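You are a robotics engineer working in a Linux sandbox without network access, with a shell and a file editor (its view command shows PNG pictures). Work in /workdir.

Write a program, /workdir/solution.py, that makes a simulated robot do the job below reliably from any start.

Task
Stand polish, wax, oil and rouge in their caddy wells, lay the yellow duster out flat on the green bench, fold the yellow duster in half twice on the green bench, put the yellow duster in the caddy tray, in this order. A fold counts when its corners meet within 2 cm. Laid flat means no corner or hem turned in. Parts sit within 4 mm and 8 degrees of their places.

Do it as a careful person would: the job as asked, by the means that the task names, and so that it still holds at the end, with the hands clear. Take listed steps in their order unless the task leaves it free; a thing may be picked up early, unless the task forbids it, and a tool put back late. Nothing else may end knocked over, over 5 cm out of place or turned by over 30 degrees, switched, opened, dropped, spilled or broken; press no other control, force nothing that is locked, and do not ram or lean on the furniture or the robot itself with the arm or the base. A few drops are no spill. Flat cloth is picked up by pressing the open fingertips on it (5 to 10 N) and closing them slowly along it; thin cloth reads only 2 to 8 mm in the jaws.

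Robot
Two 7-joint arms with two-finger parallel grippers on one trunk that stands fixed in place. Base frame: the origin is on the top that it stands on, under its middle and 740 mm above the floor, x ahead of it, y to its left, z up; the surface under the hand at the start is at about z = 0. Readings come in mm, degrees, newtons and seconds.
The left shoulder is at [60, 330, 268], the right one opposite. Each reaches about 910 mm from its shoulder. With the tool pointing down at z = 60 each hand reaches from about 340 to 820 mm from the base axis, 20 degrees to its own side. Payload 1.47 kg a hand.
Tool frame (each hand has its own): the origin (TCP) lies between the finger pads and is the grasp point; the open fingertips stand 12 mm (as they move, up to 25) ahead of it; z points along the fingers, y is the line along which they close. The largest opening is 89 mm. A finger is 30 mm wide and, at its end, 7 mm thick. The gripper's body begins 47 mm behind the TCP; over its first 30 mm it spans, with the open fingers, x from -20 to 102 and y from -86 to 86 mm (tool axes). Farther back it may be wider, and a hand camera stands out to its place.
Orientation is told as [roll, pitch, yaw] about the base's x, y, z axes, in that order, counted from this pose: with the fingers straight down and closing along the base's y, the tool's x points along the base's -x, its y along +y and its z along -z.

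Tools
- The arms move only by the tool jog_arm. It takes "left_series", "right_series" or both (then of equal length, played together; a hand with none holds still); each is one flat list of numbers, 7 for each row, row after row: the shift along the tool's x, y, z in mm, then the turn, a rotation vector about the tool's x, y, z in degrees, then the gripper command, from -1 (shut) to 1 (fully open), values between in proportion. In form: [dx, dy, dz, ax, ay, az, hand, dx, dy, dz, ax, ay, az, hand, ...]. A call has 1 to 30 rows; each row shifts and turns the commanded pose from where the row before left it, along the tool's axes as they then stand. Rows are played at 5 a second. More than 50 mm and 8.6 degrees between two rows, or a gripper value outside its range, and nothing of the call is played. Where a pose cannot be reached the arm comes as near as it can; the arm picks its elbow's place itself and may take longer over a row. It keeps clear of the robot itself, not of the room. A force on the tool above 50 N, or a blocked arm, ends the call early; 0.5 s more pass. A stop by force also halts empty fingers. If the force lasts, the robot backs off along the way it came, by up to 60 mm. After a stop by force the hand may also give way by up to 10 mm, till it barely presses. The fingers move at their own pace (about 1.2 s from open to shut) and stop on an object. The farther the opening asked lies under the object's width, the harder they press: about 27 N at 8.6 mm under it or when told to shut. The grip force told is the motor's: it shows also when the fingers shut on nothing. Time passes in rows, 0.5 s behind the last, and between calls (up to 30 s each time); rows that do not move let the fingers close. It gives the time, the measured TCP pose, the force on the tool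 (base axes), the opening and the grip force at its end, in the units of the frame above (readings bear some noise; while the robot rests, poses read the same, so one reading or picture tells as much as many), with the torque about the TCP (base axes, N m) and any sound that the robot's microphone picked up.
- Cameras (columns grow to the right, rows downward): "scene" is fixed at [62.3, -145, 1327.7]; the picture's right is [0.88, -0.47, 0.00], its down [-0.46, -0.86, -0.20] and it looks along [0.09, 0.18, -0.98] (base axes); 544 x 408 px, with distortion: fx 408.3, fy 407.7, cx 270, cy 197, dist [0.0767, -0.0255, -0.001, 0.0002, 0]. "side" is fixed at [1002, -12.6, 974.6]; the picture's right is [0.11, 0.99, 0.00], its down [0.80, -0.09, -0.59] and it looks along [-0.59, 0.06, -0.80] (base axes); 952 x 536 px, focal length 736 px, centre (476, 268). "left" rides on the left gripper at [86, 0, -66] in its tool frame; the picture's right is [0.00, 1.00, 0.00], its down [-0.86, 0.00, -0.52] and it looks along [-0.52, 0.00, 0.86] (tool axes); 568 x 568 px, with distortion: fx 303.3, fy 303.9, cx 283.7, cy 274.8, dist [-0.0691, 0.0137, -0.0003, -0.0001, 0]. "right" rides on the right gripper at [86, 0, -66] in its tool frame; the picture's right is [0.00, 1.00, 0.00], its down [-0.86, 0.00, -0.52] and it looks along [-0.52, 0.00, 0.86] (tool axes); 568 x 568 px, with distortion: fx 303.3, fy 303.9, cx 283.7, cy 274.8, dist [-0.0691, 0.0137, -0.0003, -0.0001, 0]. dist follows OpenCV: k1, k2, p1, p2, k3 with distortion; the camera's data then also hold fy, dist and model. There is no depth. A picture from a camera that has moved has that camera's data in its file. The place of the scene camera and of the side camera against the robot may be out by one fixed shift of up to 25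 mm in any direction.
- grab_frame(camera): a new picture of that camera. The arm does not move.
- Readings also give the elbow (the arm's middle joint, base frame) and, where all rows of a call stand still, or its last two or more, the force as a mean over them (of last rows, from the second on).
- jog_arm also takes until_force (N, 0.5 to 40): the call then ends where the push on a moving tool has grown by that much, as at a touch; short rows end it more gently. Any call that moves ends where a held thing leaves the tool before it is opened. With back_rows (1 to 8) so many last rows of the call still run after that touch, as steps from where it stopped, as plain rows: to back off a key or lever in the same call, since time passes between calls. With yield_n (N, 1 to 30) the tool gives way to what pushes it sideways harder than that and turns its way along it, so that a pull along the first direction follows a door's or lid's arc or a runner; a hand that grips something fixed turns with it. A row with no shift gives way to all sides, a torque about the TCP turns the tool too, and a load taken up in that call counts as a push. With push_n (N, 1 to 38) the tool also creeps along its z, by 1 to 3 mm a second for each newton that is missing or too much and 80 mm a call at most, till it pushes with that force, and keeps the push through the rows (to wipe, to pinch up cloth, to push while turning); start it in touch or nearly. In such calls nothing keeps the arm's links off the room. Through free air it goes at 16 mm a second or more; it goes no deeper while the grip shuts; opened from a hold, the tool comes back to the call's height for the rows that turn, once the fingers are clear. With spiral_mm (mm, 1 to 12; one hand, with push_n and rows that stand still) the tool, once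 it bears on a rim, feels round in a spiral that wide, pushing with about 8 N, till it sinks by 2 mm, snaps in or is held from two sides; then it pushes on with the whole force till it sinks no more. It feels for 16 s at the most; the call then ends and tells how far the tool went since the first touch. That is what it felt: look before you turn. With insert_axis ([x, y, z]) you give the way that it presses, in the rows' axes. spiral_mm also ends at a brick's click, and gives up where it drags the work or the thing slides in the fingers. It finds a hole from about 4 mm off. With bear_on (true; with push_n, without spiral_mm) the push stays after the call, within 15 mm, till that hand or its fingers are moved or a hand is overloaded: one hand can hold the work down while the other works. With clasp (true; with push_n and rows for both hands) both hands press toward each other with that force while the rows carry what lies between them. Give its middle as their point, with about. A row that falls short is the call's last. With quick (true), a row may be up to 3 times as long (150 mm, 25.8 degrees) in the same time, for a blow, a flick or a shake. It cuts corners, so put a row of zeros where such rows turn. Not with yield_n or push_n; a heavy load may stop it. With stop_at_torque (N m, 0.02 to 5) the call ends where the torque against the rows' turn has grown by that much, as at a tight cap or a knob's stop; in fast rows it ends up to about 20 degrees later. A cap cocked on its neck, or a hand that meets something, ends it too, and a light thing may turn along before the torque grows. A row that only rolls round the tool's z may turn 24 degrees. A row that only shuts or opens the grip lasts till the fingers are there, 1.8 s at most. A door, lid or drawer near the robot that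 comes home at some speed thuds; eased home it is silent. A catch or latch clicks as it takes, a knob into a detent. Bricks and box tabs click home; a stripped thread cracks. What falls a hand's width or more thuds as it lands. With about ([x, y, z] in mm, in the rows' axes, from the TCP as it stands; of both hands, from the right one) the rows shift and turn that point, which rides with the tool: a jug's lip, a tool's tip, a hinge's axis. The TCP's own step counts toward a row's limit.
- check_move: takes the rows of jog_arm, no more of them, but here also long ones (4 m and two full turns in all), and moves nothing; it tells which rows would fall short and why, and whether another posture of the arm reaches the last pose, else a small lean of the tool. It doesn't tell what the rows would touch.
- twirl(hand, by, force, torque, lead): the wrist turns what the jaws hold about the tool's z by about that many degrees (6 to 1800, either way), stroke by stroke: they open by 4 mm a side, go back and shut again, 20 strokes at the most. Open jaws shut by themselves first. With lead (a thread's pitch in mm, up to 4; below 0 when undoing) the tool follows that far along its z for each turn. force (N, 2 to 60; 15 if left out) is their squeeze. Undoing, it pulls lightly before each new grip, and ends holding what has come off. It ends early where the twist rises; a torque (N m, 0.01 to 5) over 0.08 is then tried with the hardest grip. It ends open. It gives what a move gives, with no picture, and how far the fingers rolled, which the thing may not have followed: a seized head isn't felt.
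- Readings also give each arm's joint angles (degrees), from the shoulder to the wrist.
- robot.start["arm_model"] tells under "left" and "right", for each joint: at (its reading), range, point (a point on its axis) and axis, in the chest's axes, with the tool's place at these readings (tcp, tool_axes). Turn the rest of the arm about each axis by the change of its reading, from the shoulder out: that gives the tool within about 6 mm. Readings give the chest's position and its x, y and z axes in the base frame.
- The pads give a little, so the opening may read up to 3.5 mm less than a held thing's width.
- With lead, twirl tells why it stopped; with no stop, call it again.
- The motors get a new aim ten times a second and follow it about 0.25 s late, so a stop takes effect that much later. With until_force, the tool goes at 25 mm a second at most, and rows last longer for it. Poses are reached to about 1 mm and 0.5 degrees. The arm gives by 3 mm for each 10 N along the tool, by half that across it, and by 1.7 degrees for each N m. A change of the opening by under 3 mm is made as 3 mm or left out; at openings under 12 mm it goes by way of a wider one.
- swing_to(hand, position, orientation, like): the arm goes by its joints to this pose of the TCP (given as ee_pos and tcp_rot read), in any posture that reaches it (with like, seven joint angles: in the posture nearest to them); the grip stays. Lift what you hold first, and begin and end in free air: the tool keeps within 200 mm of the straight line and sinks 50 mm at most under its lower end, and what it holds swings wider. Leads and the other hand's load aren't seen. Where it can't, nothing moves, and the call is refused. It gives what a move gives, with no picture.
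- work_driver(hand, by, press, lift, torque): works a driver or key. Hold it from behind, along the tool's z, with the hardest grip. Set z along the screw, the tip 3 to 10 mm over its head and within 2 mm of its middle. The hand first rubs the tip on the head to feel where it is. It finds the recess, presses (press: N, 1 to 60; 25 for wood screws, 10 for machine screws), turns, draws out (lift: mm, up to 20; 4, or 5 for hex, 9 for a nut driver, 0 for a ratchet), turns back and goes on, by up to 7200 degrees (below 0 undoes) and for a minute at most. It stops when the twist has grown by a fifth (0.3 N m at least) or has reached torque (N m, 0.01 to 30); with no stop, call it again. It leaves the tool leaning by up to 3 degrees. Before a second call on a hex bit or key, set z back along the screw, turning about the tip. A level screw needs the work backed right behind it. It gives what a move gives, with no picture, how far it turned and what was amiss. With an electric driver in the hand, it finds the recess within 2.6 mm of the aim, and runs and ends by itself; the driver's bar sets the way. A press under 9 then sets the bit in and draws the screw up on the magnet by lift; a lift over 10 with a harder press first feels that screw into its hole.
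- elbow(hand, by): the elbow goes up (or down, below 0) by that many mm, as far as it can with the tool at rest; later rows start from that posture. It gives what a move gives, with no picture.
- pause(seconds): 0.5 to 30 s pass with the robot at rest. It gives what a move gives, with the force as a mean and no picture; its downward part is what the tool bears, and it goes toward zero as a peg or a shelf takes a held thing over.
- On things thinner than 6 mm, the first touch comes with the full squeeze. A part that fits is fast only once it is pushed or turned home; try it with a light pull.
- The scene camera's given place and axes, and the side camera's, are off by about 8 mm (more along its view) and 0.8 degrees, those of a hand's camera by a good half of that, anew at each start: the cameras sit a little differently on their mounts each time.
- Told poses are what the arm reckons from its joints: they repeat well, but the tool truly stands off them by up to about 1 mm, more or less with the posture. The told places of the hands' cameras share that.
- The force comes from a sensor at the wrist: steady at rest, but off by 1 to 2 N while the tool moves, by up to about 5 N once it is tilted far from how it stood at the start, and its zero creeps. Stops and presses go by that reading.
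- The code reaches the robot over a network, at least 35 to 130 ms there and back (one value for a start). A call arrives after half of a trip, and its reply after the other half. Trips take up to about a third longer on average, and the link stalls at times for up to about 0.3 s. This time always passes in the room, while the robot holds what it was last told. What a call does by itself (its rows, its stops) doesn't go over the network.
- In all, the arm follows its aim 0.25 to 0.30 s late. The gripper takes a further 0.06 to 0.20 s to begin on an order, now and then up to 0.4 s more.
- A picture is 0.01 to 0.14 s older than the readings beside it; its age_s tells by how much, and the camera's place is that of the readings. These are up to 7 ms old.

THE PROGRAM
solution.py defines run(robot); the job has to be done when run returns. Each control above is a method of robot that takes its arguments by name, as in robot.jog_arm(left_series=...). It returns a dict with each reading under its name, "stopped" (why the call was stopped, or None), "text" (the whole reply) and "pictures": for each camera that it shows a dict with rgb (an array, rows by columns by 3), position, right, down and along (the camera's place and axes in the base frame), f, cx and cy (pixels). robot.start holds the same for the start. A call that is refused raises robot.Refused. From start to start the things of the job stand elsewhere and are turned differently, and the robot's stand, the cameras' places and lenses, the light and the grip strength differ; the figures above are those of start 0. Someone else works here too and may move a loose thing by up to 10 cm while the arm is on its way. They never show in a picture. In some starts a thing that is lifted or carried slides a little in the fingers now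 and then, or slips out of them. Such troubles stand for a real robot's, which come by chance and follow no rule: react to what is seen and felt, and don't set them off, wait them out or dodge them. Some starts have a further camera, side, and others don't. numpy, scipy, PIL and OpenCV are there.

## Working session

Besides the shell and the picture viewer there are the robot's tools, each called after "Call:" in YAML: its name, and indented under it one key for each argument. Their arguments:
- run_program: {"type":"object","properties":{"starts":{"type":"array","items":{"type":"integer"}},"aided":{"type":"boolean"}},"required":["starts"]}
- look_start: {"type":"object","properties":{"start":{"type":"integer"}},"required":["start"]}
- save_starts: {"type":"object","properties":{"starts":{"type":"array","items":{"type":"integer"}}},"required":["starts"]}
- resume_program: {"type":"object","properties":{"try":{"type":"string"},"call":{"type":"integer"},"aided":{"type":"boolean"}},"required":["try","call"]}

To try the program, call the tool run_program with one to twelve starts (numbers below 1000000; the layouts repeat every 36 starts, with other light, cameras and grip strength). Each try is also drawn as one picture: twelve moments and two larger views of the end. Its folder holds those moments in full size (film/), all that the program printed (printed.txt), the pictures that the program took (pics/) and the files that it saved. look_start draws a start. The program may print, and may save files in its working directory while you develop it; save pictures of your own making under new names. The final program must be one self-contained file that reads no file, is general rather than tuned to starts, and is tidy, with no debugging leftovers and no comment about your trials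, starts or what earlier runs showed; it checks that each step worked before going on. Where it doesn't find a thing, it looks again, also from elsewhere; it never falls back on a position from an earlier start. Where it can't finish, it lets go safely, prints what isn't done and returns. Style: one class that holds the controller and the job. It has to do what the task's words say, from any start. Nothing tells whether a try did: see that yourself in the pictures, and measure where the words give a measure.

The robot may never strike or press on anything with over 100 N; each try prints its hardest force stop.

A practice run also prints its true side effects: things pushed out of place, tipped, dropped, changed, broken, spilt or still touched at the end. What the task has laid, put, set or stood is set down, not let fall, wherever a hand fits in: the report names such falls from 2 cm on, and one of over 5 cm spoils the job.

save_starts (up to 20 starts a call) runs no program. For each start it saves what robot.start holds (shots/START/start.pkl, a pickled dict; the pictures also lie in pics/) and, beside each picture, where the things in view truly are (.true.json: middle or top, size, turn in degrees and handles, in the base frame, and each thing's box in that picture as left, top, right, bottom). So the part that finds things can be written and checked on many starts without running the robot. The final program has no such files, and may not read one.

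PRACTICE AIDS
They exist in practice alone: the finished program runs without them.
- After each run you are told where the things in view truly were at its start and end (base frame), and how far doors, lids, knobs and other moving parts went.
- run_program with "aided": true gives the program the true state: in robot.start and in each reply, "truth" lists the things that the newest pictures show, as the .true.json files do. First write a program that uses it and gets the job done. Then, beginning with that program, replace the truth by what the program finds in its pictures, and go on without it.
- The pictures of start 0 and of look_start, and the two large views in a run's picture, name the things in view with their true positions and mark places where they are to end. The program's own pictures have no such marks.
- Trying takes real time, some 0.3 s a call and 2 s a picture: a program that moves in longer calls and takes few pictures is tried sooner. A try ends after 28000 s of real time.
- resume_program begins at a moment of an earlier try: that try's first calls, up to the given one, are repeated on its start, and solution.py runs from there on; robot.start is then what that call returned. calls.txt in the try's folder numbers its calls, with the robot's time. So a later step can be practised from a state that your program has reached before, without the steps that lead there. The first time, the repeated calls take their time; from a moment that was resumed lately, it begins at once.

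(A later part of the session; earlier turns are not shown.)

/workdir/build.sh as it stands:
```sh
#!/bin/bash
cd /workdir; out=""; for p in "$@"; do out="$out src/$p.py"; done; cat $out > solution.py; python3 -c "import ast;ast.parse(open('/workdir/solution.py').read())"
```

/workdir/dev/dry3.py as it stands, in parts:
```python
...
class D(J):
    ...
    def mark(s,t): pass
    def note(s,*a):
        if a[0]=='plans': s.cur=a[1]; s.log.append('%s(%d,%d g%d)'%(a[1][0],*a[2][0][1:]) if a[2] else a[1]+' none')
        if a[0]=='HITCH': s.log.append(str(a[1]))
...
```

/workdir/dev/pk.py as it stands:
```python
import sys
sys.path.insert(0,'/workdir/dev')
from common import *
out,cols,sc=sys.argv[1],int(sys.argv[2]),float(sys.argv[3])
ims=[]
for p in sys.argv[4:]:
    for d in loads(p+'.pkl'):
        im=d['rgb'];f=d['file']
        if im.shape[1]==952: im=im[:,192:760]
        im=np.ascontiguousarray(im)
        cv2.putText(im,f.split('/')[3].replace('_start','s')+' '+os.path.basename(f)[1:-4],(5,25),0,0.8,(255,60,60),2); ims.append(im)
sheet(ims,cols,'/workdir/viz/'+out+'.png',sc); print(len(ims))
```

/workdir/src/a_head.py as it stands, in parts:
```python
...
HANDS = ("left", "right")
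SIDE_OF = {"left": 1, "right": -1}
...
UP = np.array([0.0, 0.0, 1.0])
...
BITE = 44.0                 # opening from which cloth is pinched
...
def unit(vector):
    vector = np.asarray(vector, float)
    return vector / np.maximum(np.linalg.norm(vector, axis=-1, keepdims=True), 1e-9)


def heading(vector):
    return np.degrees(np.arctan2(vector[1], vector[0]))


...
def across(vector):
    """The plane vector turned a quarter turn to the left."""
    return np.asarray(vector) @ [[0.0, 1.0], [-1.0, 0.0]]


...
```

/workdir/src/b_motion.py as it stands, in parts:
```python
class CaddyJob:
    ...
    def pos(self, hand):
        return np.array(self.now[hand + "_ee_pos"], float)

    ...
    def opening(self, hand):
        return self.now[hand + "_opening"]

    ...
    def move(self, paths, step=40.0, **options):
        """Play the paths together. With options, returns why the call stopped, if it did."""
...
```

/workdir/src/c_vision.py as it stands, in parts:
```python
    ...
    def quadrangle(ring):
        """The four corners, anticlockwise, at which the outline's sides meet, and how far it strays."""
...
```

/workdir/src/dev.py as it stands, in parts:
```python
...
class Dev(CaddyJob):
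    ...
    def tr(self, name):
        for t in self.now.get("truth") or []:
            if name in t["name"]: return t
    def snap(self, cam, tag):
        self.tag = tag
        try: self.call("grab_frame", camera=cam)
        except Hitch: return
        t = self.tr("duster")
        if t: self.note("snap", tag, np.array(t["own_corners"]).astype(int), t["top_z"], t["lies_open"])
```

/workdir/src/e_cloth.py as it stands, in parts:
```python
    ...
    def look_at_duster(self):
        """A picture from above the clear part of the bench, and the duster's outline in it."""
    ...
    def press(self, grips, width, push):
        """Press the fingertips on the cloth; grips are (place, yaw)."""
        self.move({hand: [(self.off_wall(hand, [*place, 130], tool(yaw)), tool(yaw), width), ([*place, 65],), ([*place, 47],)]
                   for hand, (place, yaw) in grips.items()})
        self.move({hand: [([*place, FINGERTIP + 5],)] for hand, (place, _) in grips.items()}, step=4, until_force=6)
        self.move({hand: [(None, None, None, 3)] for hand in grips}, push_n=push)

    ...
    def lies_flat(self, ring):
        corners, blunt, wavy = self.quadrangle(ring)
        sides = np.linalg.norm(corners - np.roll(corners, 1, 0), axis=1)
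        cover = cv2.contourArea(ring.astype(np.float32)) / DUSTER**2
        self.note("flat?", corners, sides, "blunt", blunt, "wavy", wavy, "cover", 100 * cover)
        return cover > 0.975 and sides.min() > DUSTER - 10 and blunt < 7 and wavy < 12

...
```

View /workdir/viz/a.png

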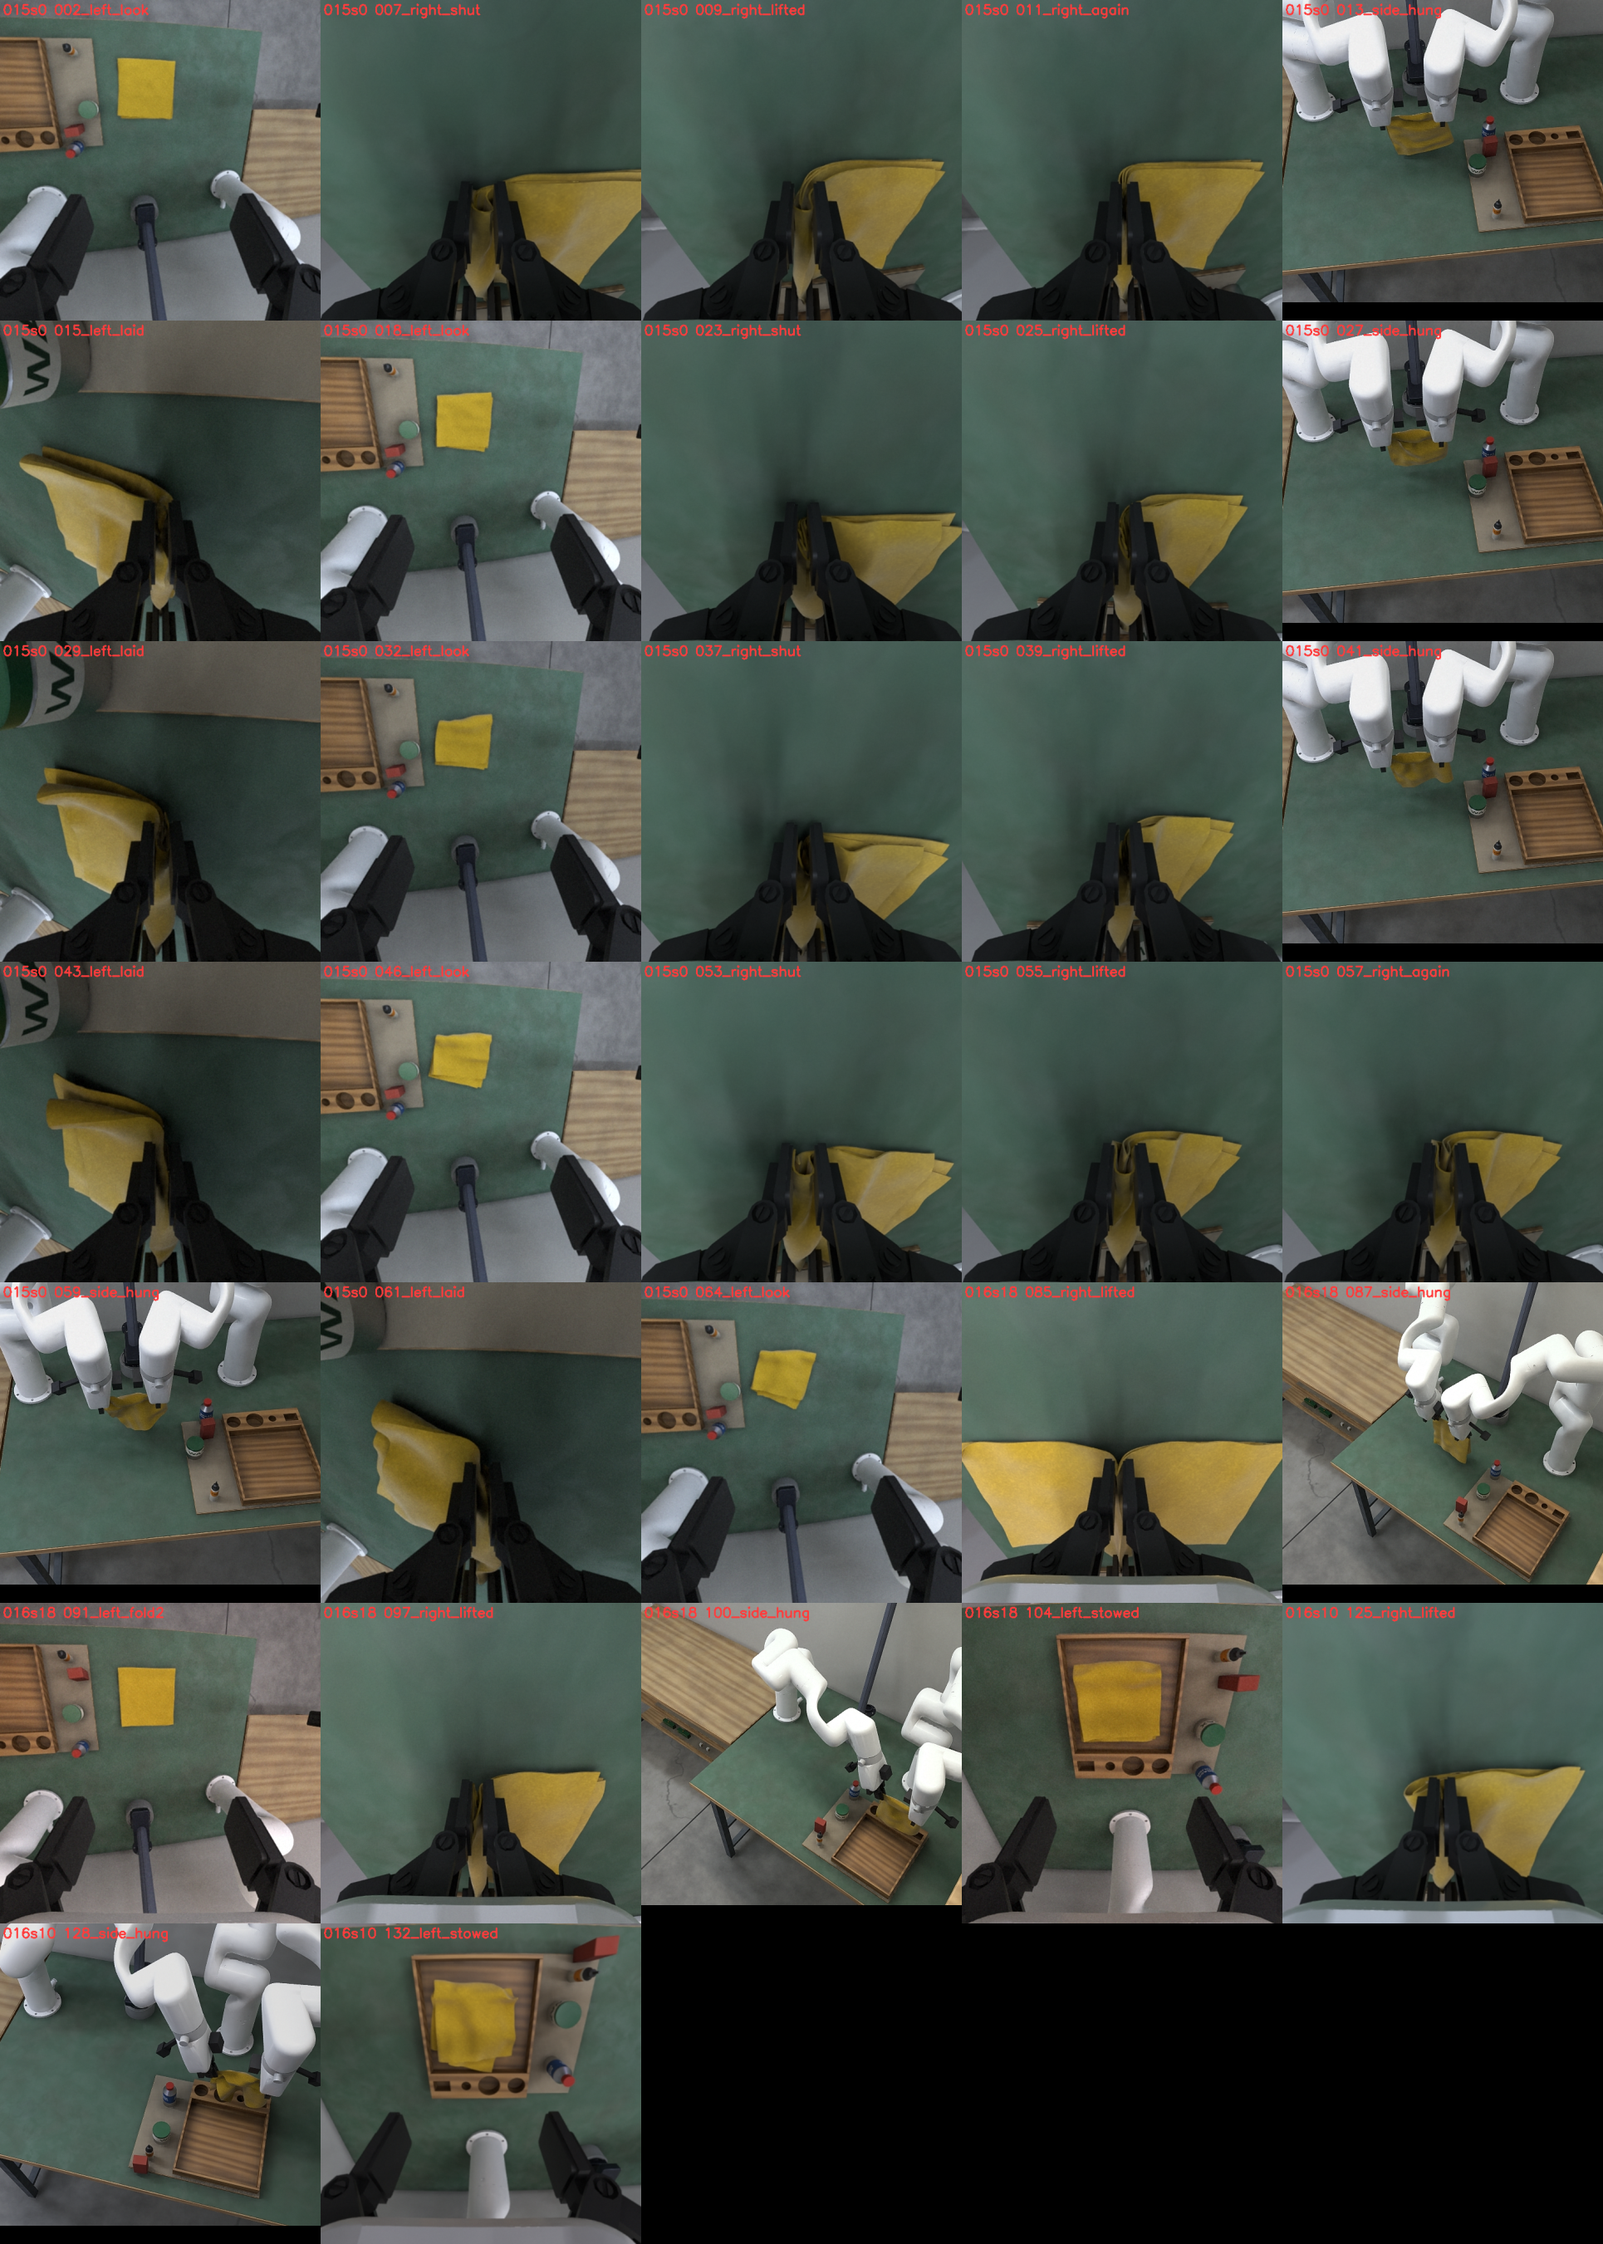

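```bash
cd /workdir; cat > src/x5.py <<'E'
class X(Dev):
    def picture(self):
        v = Dev.picture(self); t = self.tr("duster")
        if t:
            c = np.array(t["own_corners"]); self.note("TRUE", self.tag, c.astype(int), t["top_z"], 100 * t["lies_open"], "max", np.linalg.norm(c - c[:, None], axis=2).max())
        return v
    def crease(self, ends, diagonal=False, extra=8):
        line = unit(ends[0] - ends[1]); mid = self.mid
        inward = across(line) * np.sign(across(line) @ (mid - ends[0]))
        ways = {h: unit(mid - e) if diagonal else inward for h, e in zip(HANDS, ends)}
        grips = {}
        for h, e in zip(HANDS, ends):
            place = e + ways[h] * (BITE / 2 + 14) if diagonal else e - SIDE_OF[h] * 16 * line + inward * (9 + BITE / 2)
            yaw = (heading(ways[h]) + 90) % 180 + (180 if h == "left" else 0)
            grips[h] = place, yaw
        self.note("crease", grips)
        self.press(grips, BITE, 8)
        self.move({h: [(self.pos(h) + np.r_[ways[h], 0] * BITE / 2, None, 0, 6), (None, None, None, 4)] for h in HANDS}, push_n=8)
        self.note([self.opening(h) for h in HANDS]); self.snap("right", "shut")
        self.move({h: [(self.pos(h) - np.r_[ways[h], 0] * (BITE / 2 + extra), None, BITE, 6), (None, None, None, 2)] for h in HANDS}, push_n=5)
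        self.snap("right", "opened")
        self.move({h: [(self.pos(h) + 40 * UP,)] for h in HANDS}, yield_n=30)
def run(robot):
    j = X(robot); j.caddy = np.array([400, 351, 0.0]); j.brink = 595.0; j.board_edge = 120
    j.mount = np.array([0.302, -1.859, 1.28, -0.152, 0.128, -0.012]); j.spot = np.array([418.0, -80])
    j.mark("look"); view, ring = j.look_at_duster(); j.lies_flat(ring)
    for which in ("far", "near"):
        c = j.quadrangle(ring)[0]; far = np.argmax((c + np.roll(c, -1, 0))[:, 0]); j.mid = c.mean(0)
        j.crease((c[(far + 1) % 4], c[far]) if which == "far" else (c[(far + 2) % 4], c[(far + 3) % 4]))
        j.mark("ironed"); view, ring = j.look_at_duster(); j.lies_flat(ring)
E
./build.sh a_head b_motion c_vision c2_parts d_parts e_cloth dev x5
```

```text
(no output)
```

Call:
resume_program:
  try: "016_start18"
  call: 60
  aided: true

```text
start 18: the program ran to its end; ended at 184 s after 22 calls; force stops 0; side effects: none; picture: runs/019_start18/film.png
truly, at the start (base frame, mm): small oil bottle middle [512.0, 170.0, 53.0], turned 90.0 degrees; brass polish bottle middle [271.0, 161.0, 57.0], turned 117.0 degrees; wax tin middle [370.0, 170.0, 34.0], turned 90.0 degrees; red rouge bar middle [469.0, 142.0, 44.0], turned 96.0 degrees; yellow duster middle [319.0, -44.0, 22.0], its own corners [[350.0, 6.0, 1.0], [432.0, -67.0, 6.0], [307.0, -22.0, 59.0], [234.0, 52.0, 6.0]], 22% lying open; green bench top [200.0, 195.0, 0.0], turned -90.0 degrees; caddy tray top [429.0, 351.0, 14.0], turned 90.0 degrees; oak polishing caddy middle [400.0, 351.0, 25.0], turned 90.0 degrees; polishing board middle [400.0, 295.0, 5.0], turned 90.0 degrees
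truly, at the end (base frame, mm): small oil bottle middle [512.0, 170.0, 53.0], turned 90.0 degrees; brass polish bottle middle [271.0, 161.0, 57.0], turned 116.0 degrees; wax tin middle [370.0, 170.0, 34.0], turned 90.0 degrees; red rouge bar middle [469.0, 142.0, 44.0], turned 96.0 degrees; yellow duster middle [435.0, -84.0, 1.0], its own corners [[597.0, 91.0, 1.0], [597.0, -233.0, 9.0], [272.0, -259.0, 1.0], [266.0, 74.0, 9.0]], 100% lying open; green bench top [200.0, 195.0, 0.0], turned -90.0 degrees; caddy tray top [429.0, 351.0, 14.0], turned 90.0 degrees
```

```bash
cd /workdir; cut -c1-220 runs/019_start18/log.txt; python3 dev/pk.py a 4 0.8 '019_start18/p*'
```

```text
[2 148s 2r] TRUE look [[590, 91, 1], [595, -234, 13], [266, -256, 1], [259, 76, 9]] 13.0 100.0 max 474.7
[2 148s 3r] flat? [[267.6, -254.8], [602.4, -241.4], [591.2, 92.9], [255.0, 80.2]] [335.3, 335.1, 334.5, 336.5] blunt 6.0 wavy 4.3 cover 103.2
[2 148s 3r] crease {'left': [[560.8, 75.9], 271.9], 'right': [[570.9, -226.4], 91.9]}
[6 160s 27r] [3.2, 2.8]
[7 160s 29r] snap shut [[555, 89, 1], [555, -235, 1], [272, -260, 1], [261, 74, 9]] 17.0 0.9
[9 162s 39r] snap opened [[600, 91, 1], [597, -231, 4], [278, -261, 1], [266, 73, 9]] 9.0 1.0
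[12 167s 48r] TRUE ironed [[599, 92, 1], [597, -232, 9], [278, -261, 1], [266, 73, 9]] 9.0 100.0 max 477.1
[12 167s 48r] flat? [[279.0, -259.3], [608.5, -248.2], [598.2, 93.7], [261.6, 77.9]] [337.6, 329.7, 342.0, 337.0] blunt 13.4 wavy 10.4 cover 102.6
[12 167s 48r] crease {'left': [[293.4, 63.5], 273.0], 'right': [[309.2, -241.7], 93.0]}
[16 177s 68r] [0.0, 0.0]
[17 177s 69r] snap shut [[599, 92, 1], [597, -232, 9], [279, -261, 1], [266, 73, 9]] 9.0 1.0
[19 179s 76r] snap opened [[597, 91, 1], [597, -233, 9], [272, -260, 1], [266, 74, 9]] 9.0 1.0
[22 184s 82r] TRUE ironed [[597, 91, 1], [597, -233, 9], [272, -259, 1], [266, 74, 9]] 9.0 100.0 max 477.6
[22 184s 82r] flat? [[273.6, -258.7], [609.6, -246.7], [596.2, 92.3], [261.6, 77.4]] [336.3, 336.2, 339.3, 334.9] blunt 13.6 wavy 11.6 cover 102.9
7
```

View /workdir/viz/a.png

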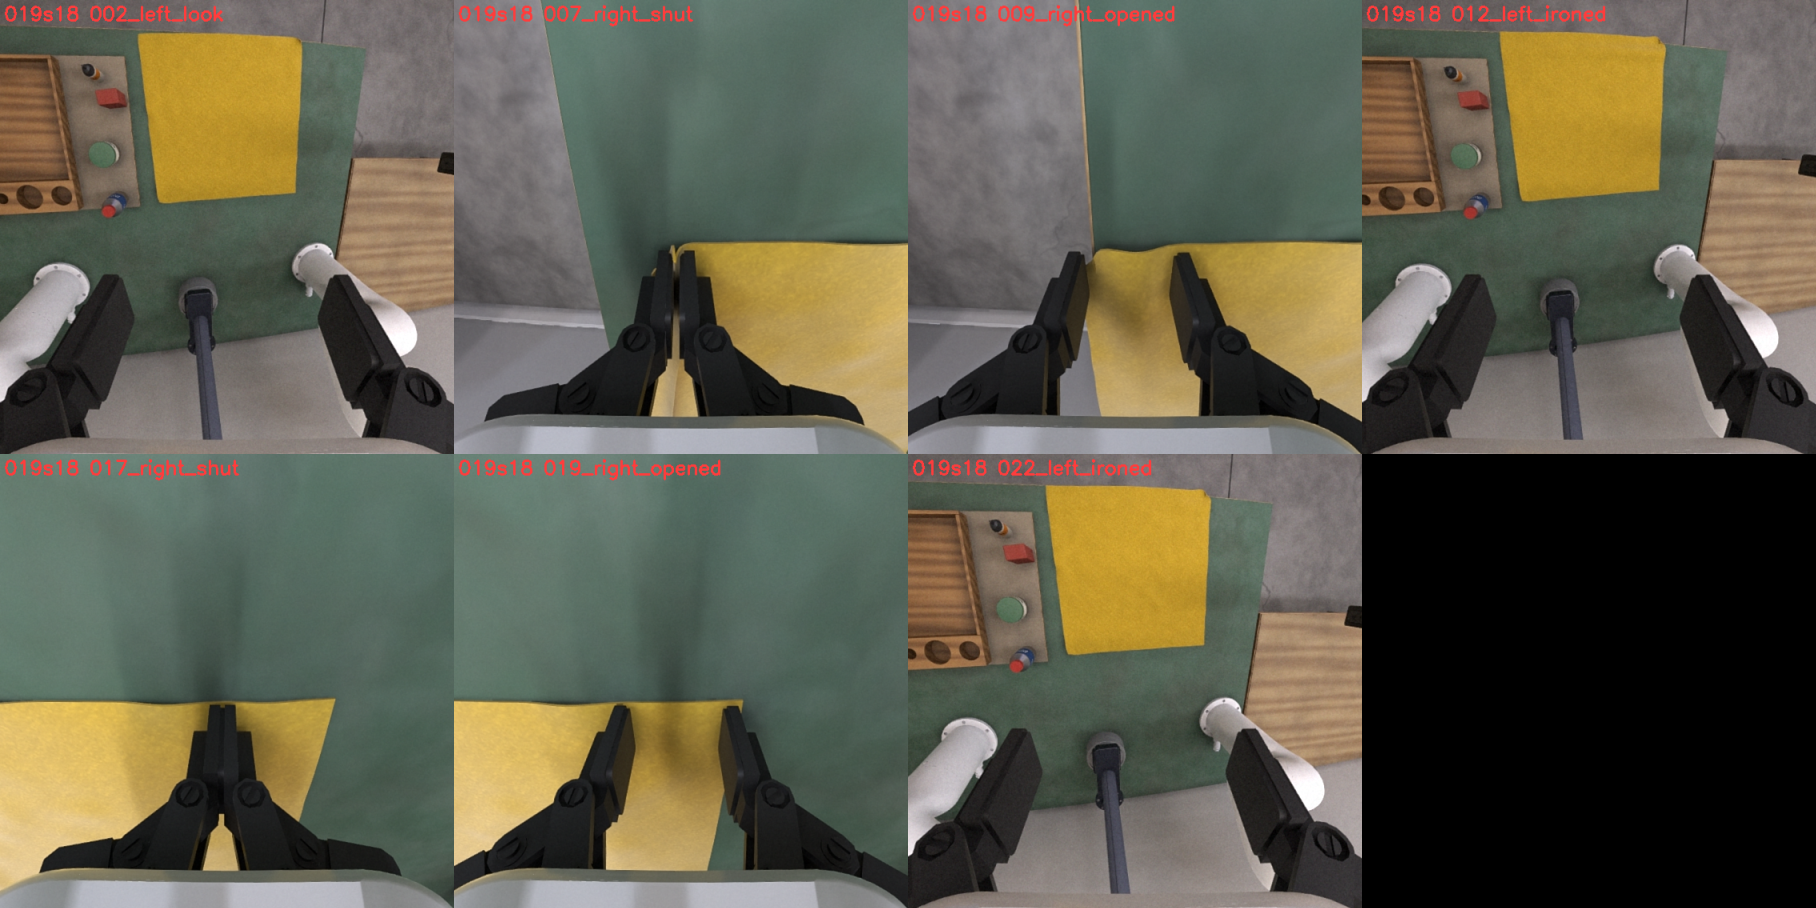

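```bash
cd /workdir; cat > src/x5.py <<'E'
class X(Dev):
    def picture(self):
        v = Dev.picture(self); t = self.tr("duster")
        if t:
            c = np.array(t["own_corners"]); self.note("TRUE", self.tag, c.astype(int), t["top_z"], 100 * t["lies_open"], "max", np.linalg.norm(c - c[:, None], axis=2).max())
        return v
    def crease(self, ends, width, inset, extra=6):
        ways = {h: unit(self.mid - e) for h, e in zip(HANDS, ends)}
        grips = {}
        for h, e in zip(HANDS, ends):
            grips[h] = e + ways[h] * (width / 2 + inset), (heading(ways[h]) + 90) % 180 + (180 if h == "left" else 0)
        self.note("crease", grips)
        self.press(grips, width, 8)
        self.snap("right", "pressed")
        self.move({h: [(self.pos(h) + np.r_[ways[h], 0] * width / 4, None, 0, 6), (None, None, None, 4)] for h in HANDS}, push_n=8)
        self.note([self.opening(h) for h in HANDS]); self.snap("right", "shut")
        self.move({h: [(self.pos(h) - np.r_[ways[h], 0] * (width / 4 + extra), None, width, 6), (None, None, None, 2)] for h in HANDS}, push_n=5)
        self.snap("right", "opened")
        self.move({h: [(self.pos(h) + 40 * UP,)] for h in HANDS}, yield_n=30)
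        self.snap("right", "up")
def run(robot):
    j = X(robot); j.caddy = np.array([400, 351, 0.0]); j.brink = 595.0; j.board_edge = 120
    j.mount = np.array([0.302, -1.859, 1.28, -0.152, 0.128, -0.012]); j.spot = np.array([418.0, -80])
    j.mark("look"); view, ring = j.look_at_duster(); j.lies_flat(ring)
    for width, inset in ((38, 9), (44, 8)):
        c = j.quadrangle(ring)[0]; far = np.argmax((c + np.roll(c, -1, 0))[:, 0]); j.mid = c.mean(0)
        j.crease((c[(far + 2) % 4], c[far]), width, inset)
        j.mark("ironed"); view, ring = j.look_at_duster(); j.lies_flat(ring)
E
./build.sh a_head b_motion c_vision c2_parts d_parts e_cloth dev x5
```

```text
(no output)
```

Call:
resume_program:
  try: "016_start18"
  call: 60
  aided: true

```text
start 18: the program ran to its end; ended at 185 s after 26 calls; force stops 0; side effects: none; picture: runs/020_start18/film.png
truly, at the start (base frame, mm): small oil bottle middle [512.0, 170.0, 53.0], turned 90.0 degrees; brass polish bottle middle [271.0, 161.0, 57.0], turned 117.0 degrees; wax tin middle [370.0, 170.0, 34.0], turned 90.0 degrees; red rouge bar middle [469.0, 142.0, 44.0], turned 96.0 degrees; yellow duster middle [319.0, -44.0, 22.0], its own corners [[350.0, 6.0, 1.0], [432.0, -67.0, 6.0], [307.0, -22.0, 59.0], [234.0, 52.0, 6.0]], 22% lying open; green bench top [200.0, 195.0, 0.0], turned -90.0 degrees; caddy tray top [429.0, 351.0, 14.0], turned 90.0 degrees; oak polishing caddy middle [400.0, 351.0, 25.0], turned 90.0 degrees; polishing board middle [400.0, 295.0, 5.0], turned 90.0 degrees
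truly, at the end (base frame, mm): small oil bottle middle [512.0, 170.0, 53.0], turned 90.0 degrees; brass polish bottle middle [271.0, 161.0, 57.0], turned 116.0 degrees; wax tin middle [370.0, 170.0, 34.0], turned 90.0 degrees; red rouge bar middle [469.0, 142.0, 44.0], turned 96.0 degrees; yellow duster middle [432.0, -83.0, 1.0], its own corners [[585.0, 85.0, 1.0], [598.0, -233.0, 10.0], [279.0, -254.0, 1.0], [256.0, 76.0, 5.0]], 97% lying open; green bench top [200.0, 195.0, 0.0], turned -90.0 degrees; caddy tray top [429.0, 351.0, 14.0], turned 90.0 degrees
```

```bash
cd /workdir; cut -c1-220 runs/020_start18/log.txt; python3 dev/pk.py a 6 0.55 '020_start18/p*'
```

```text
[2 148s 2r] TRUE look [[590, 91, 1], [595, -234, 13], [266, -256, 1], [259, 76, 9]] 13.0 100.0 max 474.7
[2 148s 2r] flat? [[267.5, -254.7], [602.7, -241.5], [590.9, 92.9], [255.0, 80.1]] [335.1, 335.4, 334.6, 336.1] blunt 5.9 wavy 4.1 cover 103.2
[2 148s 2r] crease {'left': [[275.6, 61.1], 227.2], 'right': [[582.1, -222.5], 47.2]}
[6 156s 14r] snap pressed [[590, 91, 1], [597, -234, 13], [267, -257, 1], [258, 77, 0]] 13.0 1.0
[7 159s 21r] [2.8, 2.8]
[8 159s 22r] snap shut [[584, 89, 1], [578, -215, 13], [274, -254, 1], [279, 58, 0]] 13.0 1.0
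[10 161s 29r] snap opened [[584, 89, 1], [596, -233, 11], [274, -254, 1], [254, 80, 0]] 11.0 1.0
[12 162s 32r] snap up [[584, 88, 1], [595, -233, 11], [274, -253, 1], [256, 78, 7]] 11.0 1.0
[14 167s 37r] TRUE ironed [[584, 88, 1], [595, -233, 11], [274, -253, 1], [256, 78, 7]] 11.0 98.0 max 460.8
[14 167s 37r] flat? [[276.1, -252.4], [600.4, -240.8], [584.4, 90.0], [255.7, 80.1]] [333.2, 324.5, 331.2, 328.8] blunt 7.0 wavy 6.4 cover 99.8
[14 167s 37r] crease {'left': [[277.7, 59.7], 227.2], 'right': [[578.5, -220.3], 46.9]}
[18 174s 48r] snap pressed [[584, 88, 1], [595, -233, 11], [274, -253, 1], [256, 78, 0]] 11.0 1.0
[19 177s 56r] [2.8, 2.8]
[20 177s 58r] snap shut [[585, 85, 1], [575, -210, 17], [279, -254, 1], [280, 55, 0]] 20.0 0.9
[22 180s 66r] snap opened [[585, 85, 1], [598, -234, 9], [279, -254, 1], [252, 81, 0]] 12.0 1.0
[24 181s 69r] snap up [[585, 85, 1], [598, -233, 10], [279, -254, 1], [256, 76, 5]] 11.0 1.0
[26 185s 74r] TRUE ironed [[585, 85, 1], [598, -233, 10], [279, -254, 1], [256, 76, 5]] 11.0 97.0 max 460.9
[26 185s 74r] flat? [[280.9, -252.9], [601.5, -238.8], [584.3, 87.2], [255.5, 79.1]] [332.9, 320.9, 326.5, 328.9] blunt 5.5 wavy 7.5 cover 98.5
11
```

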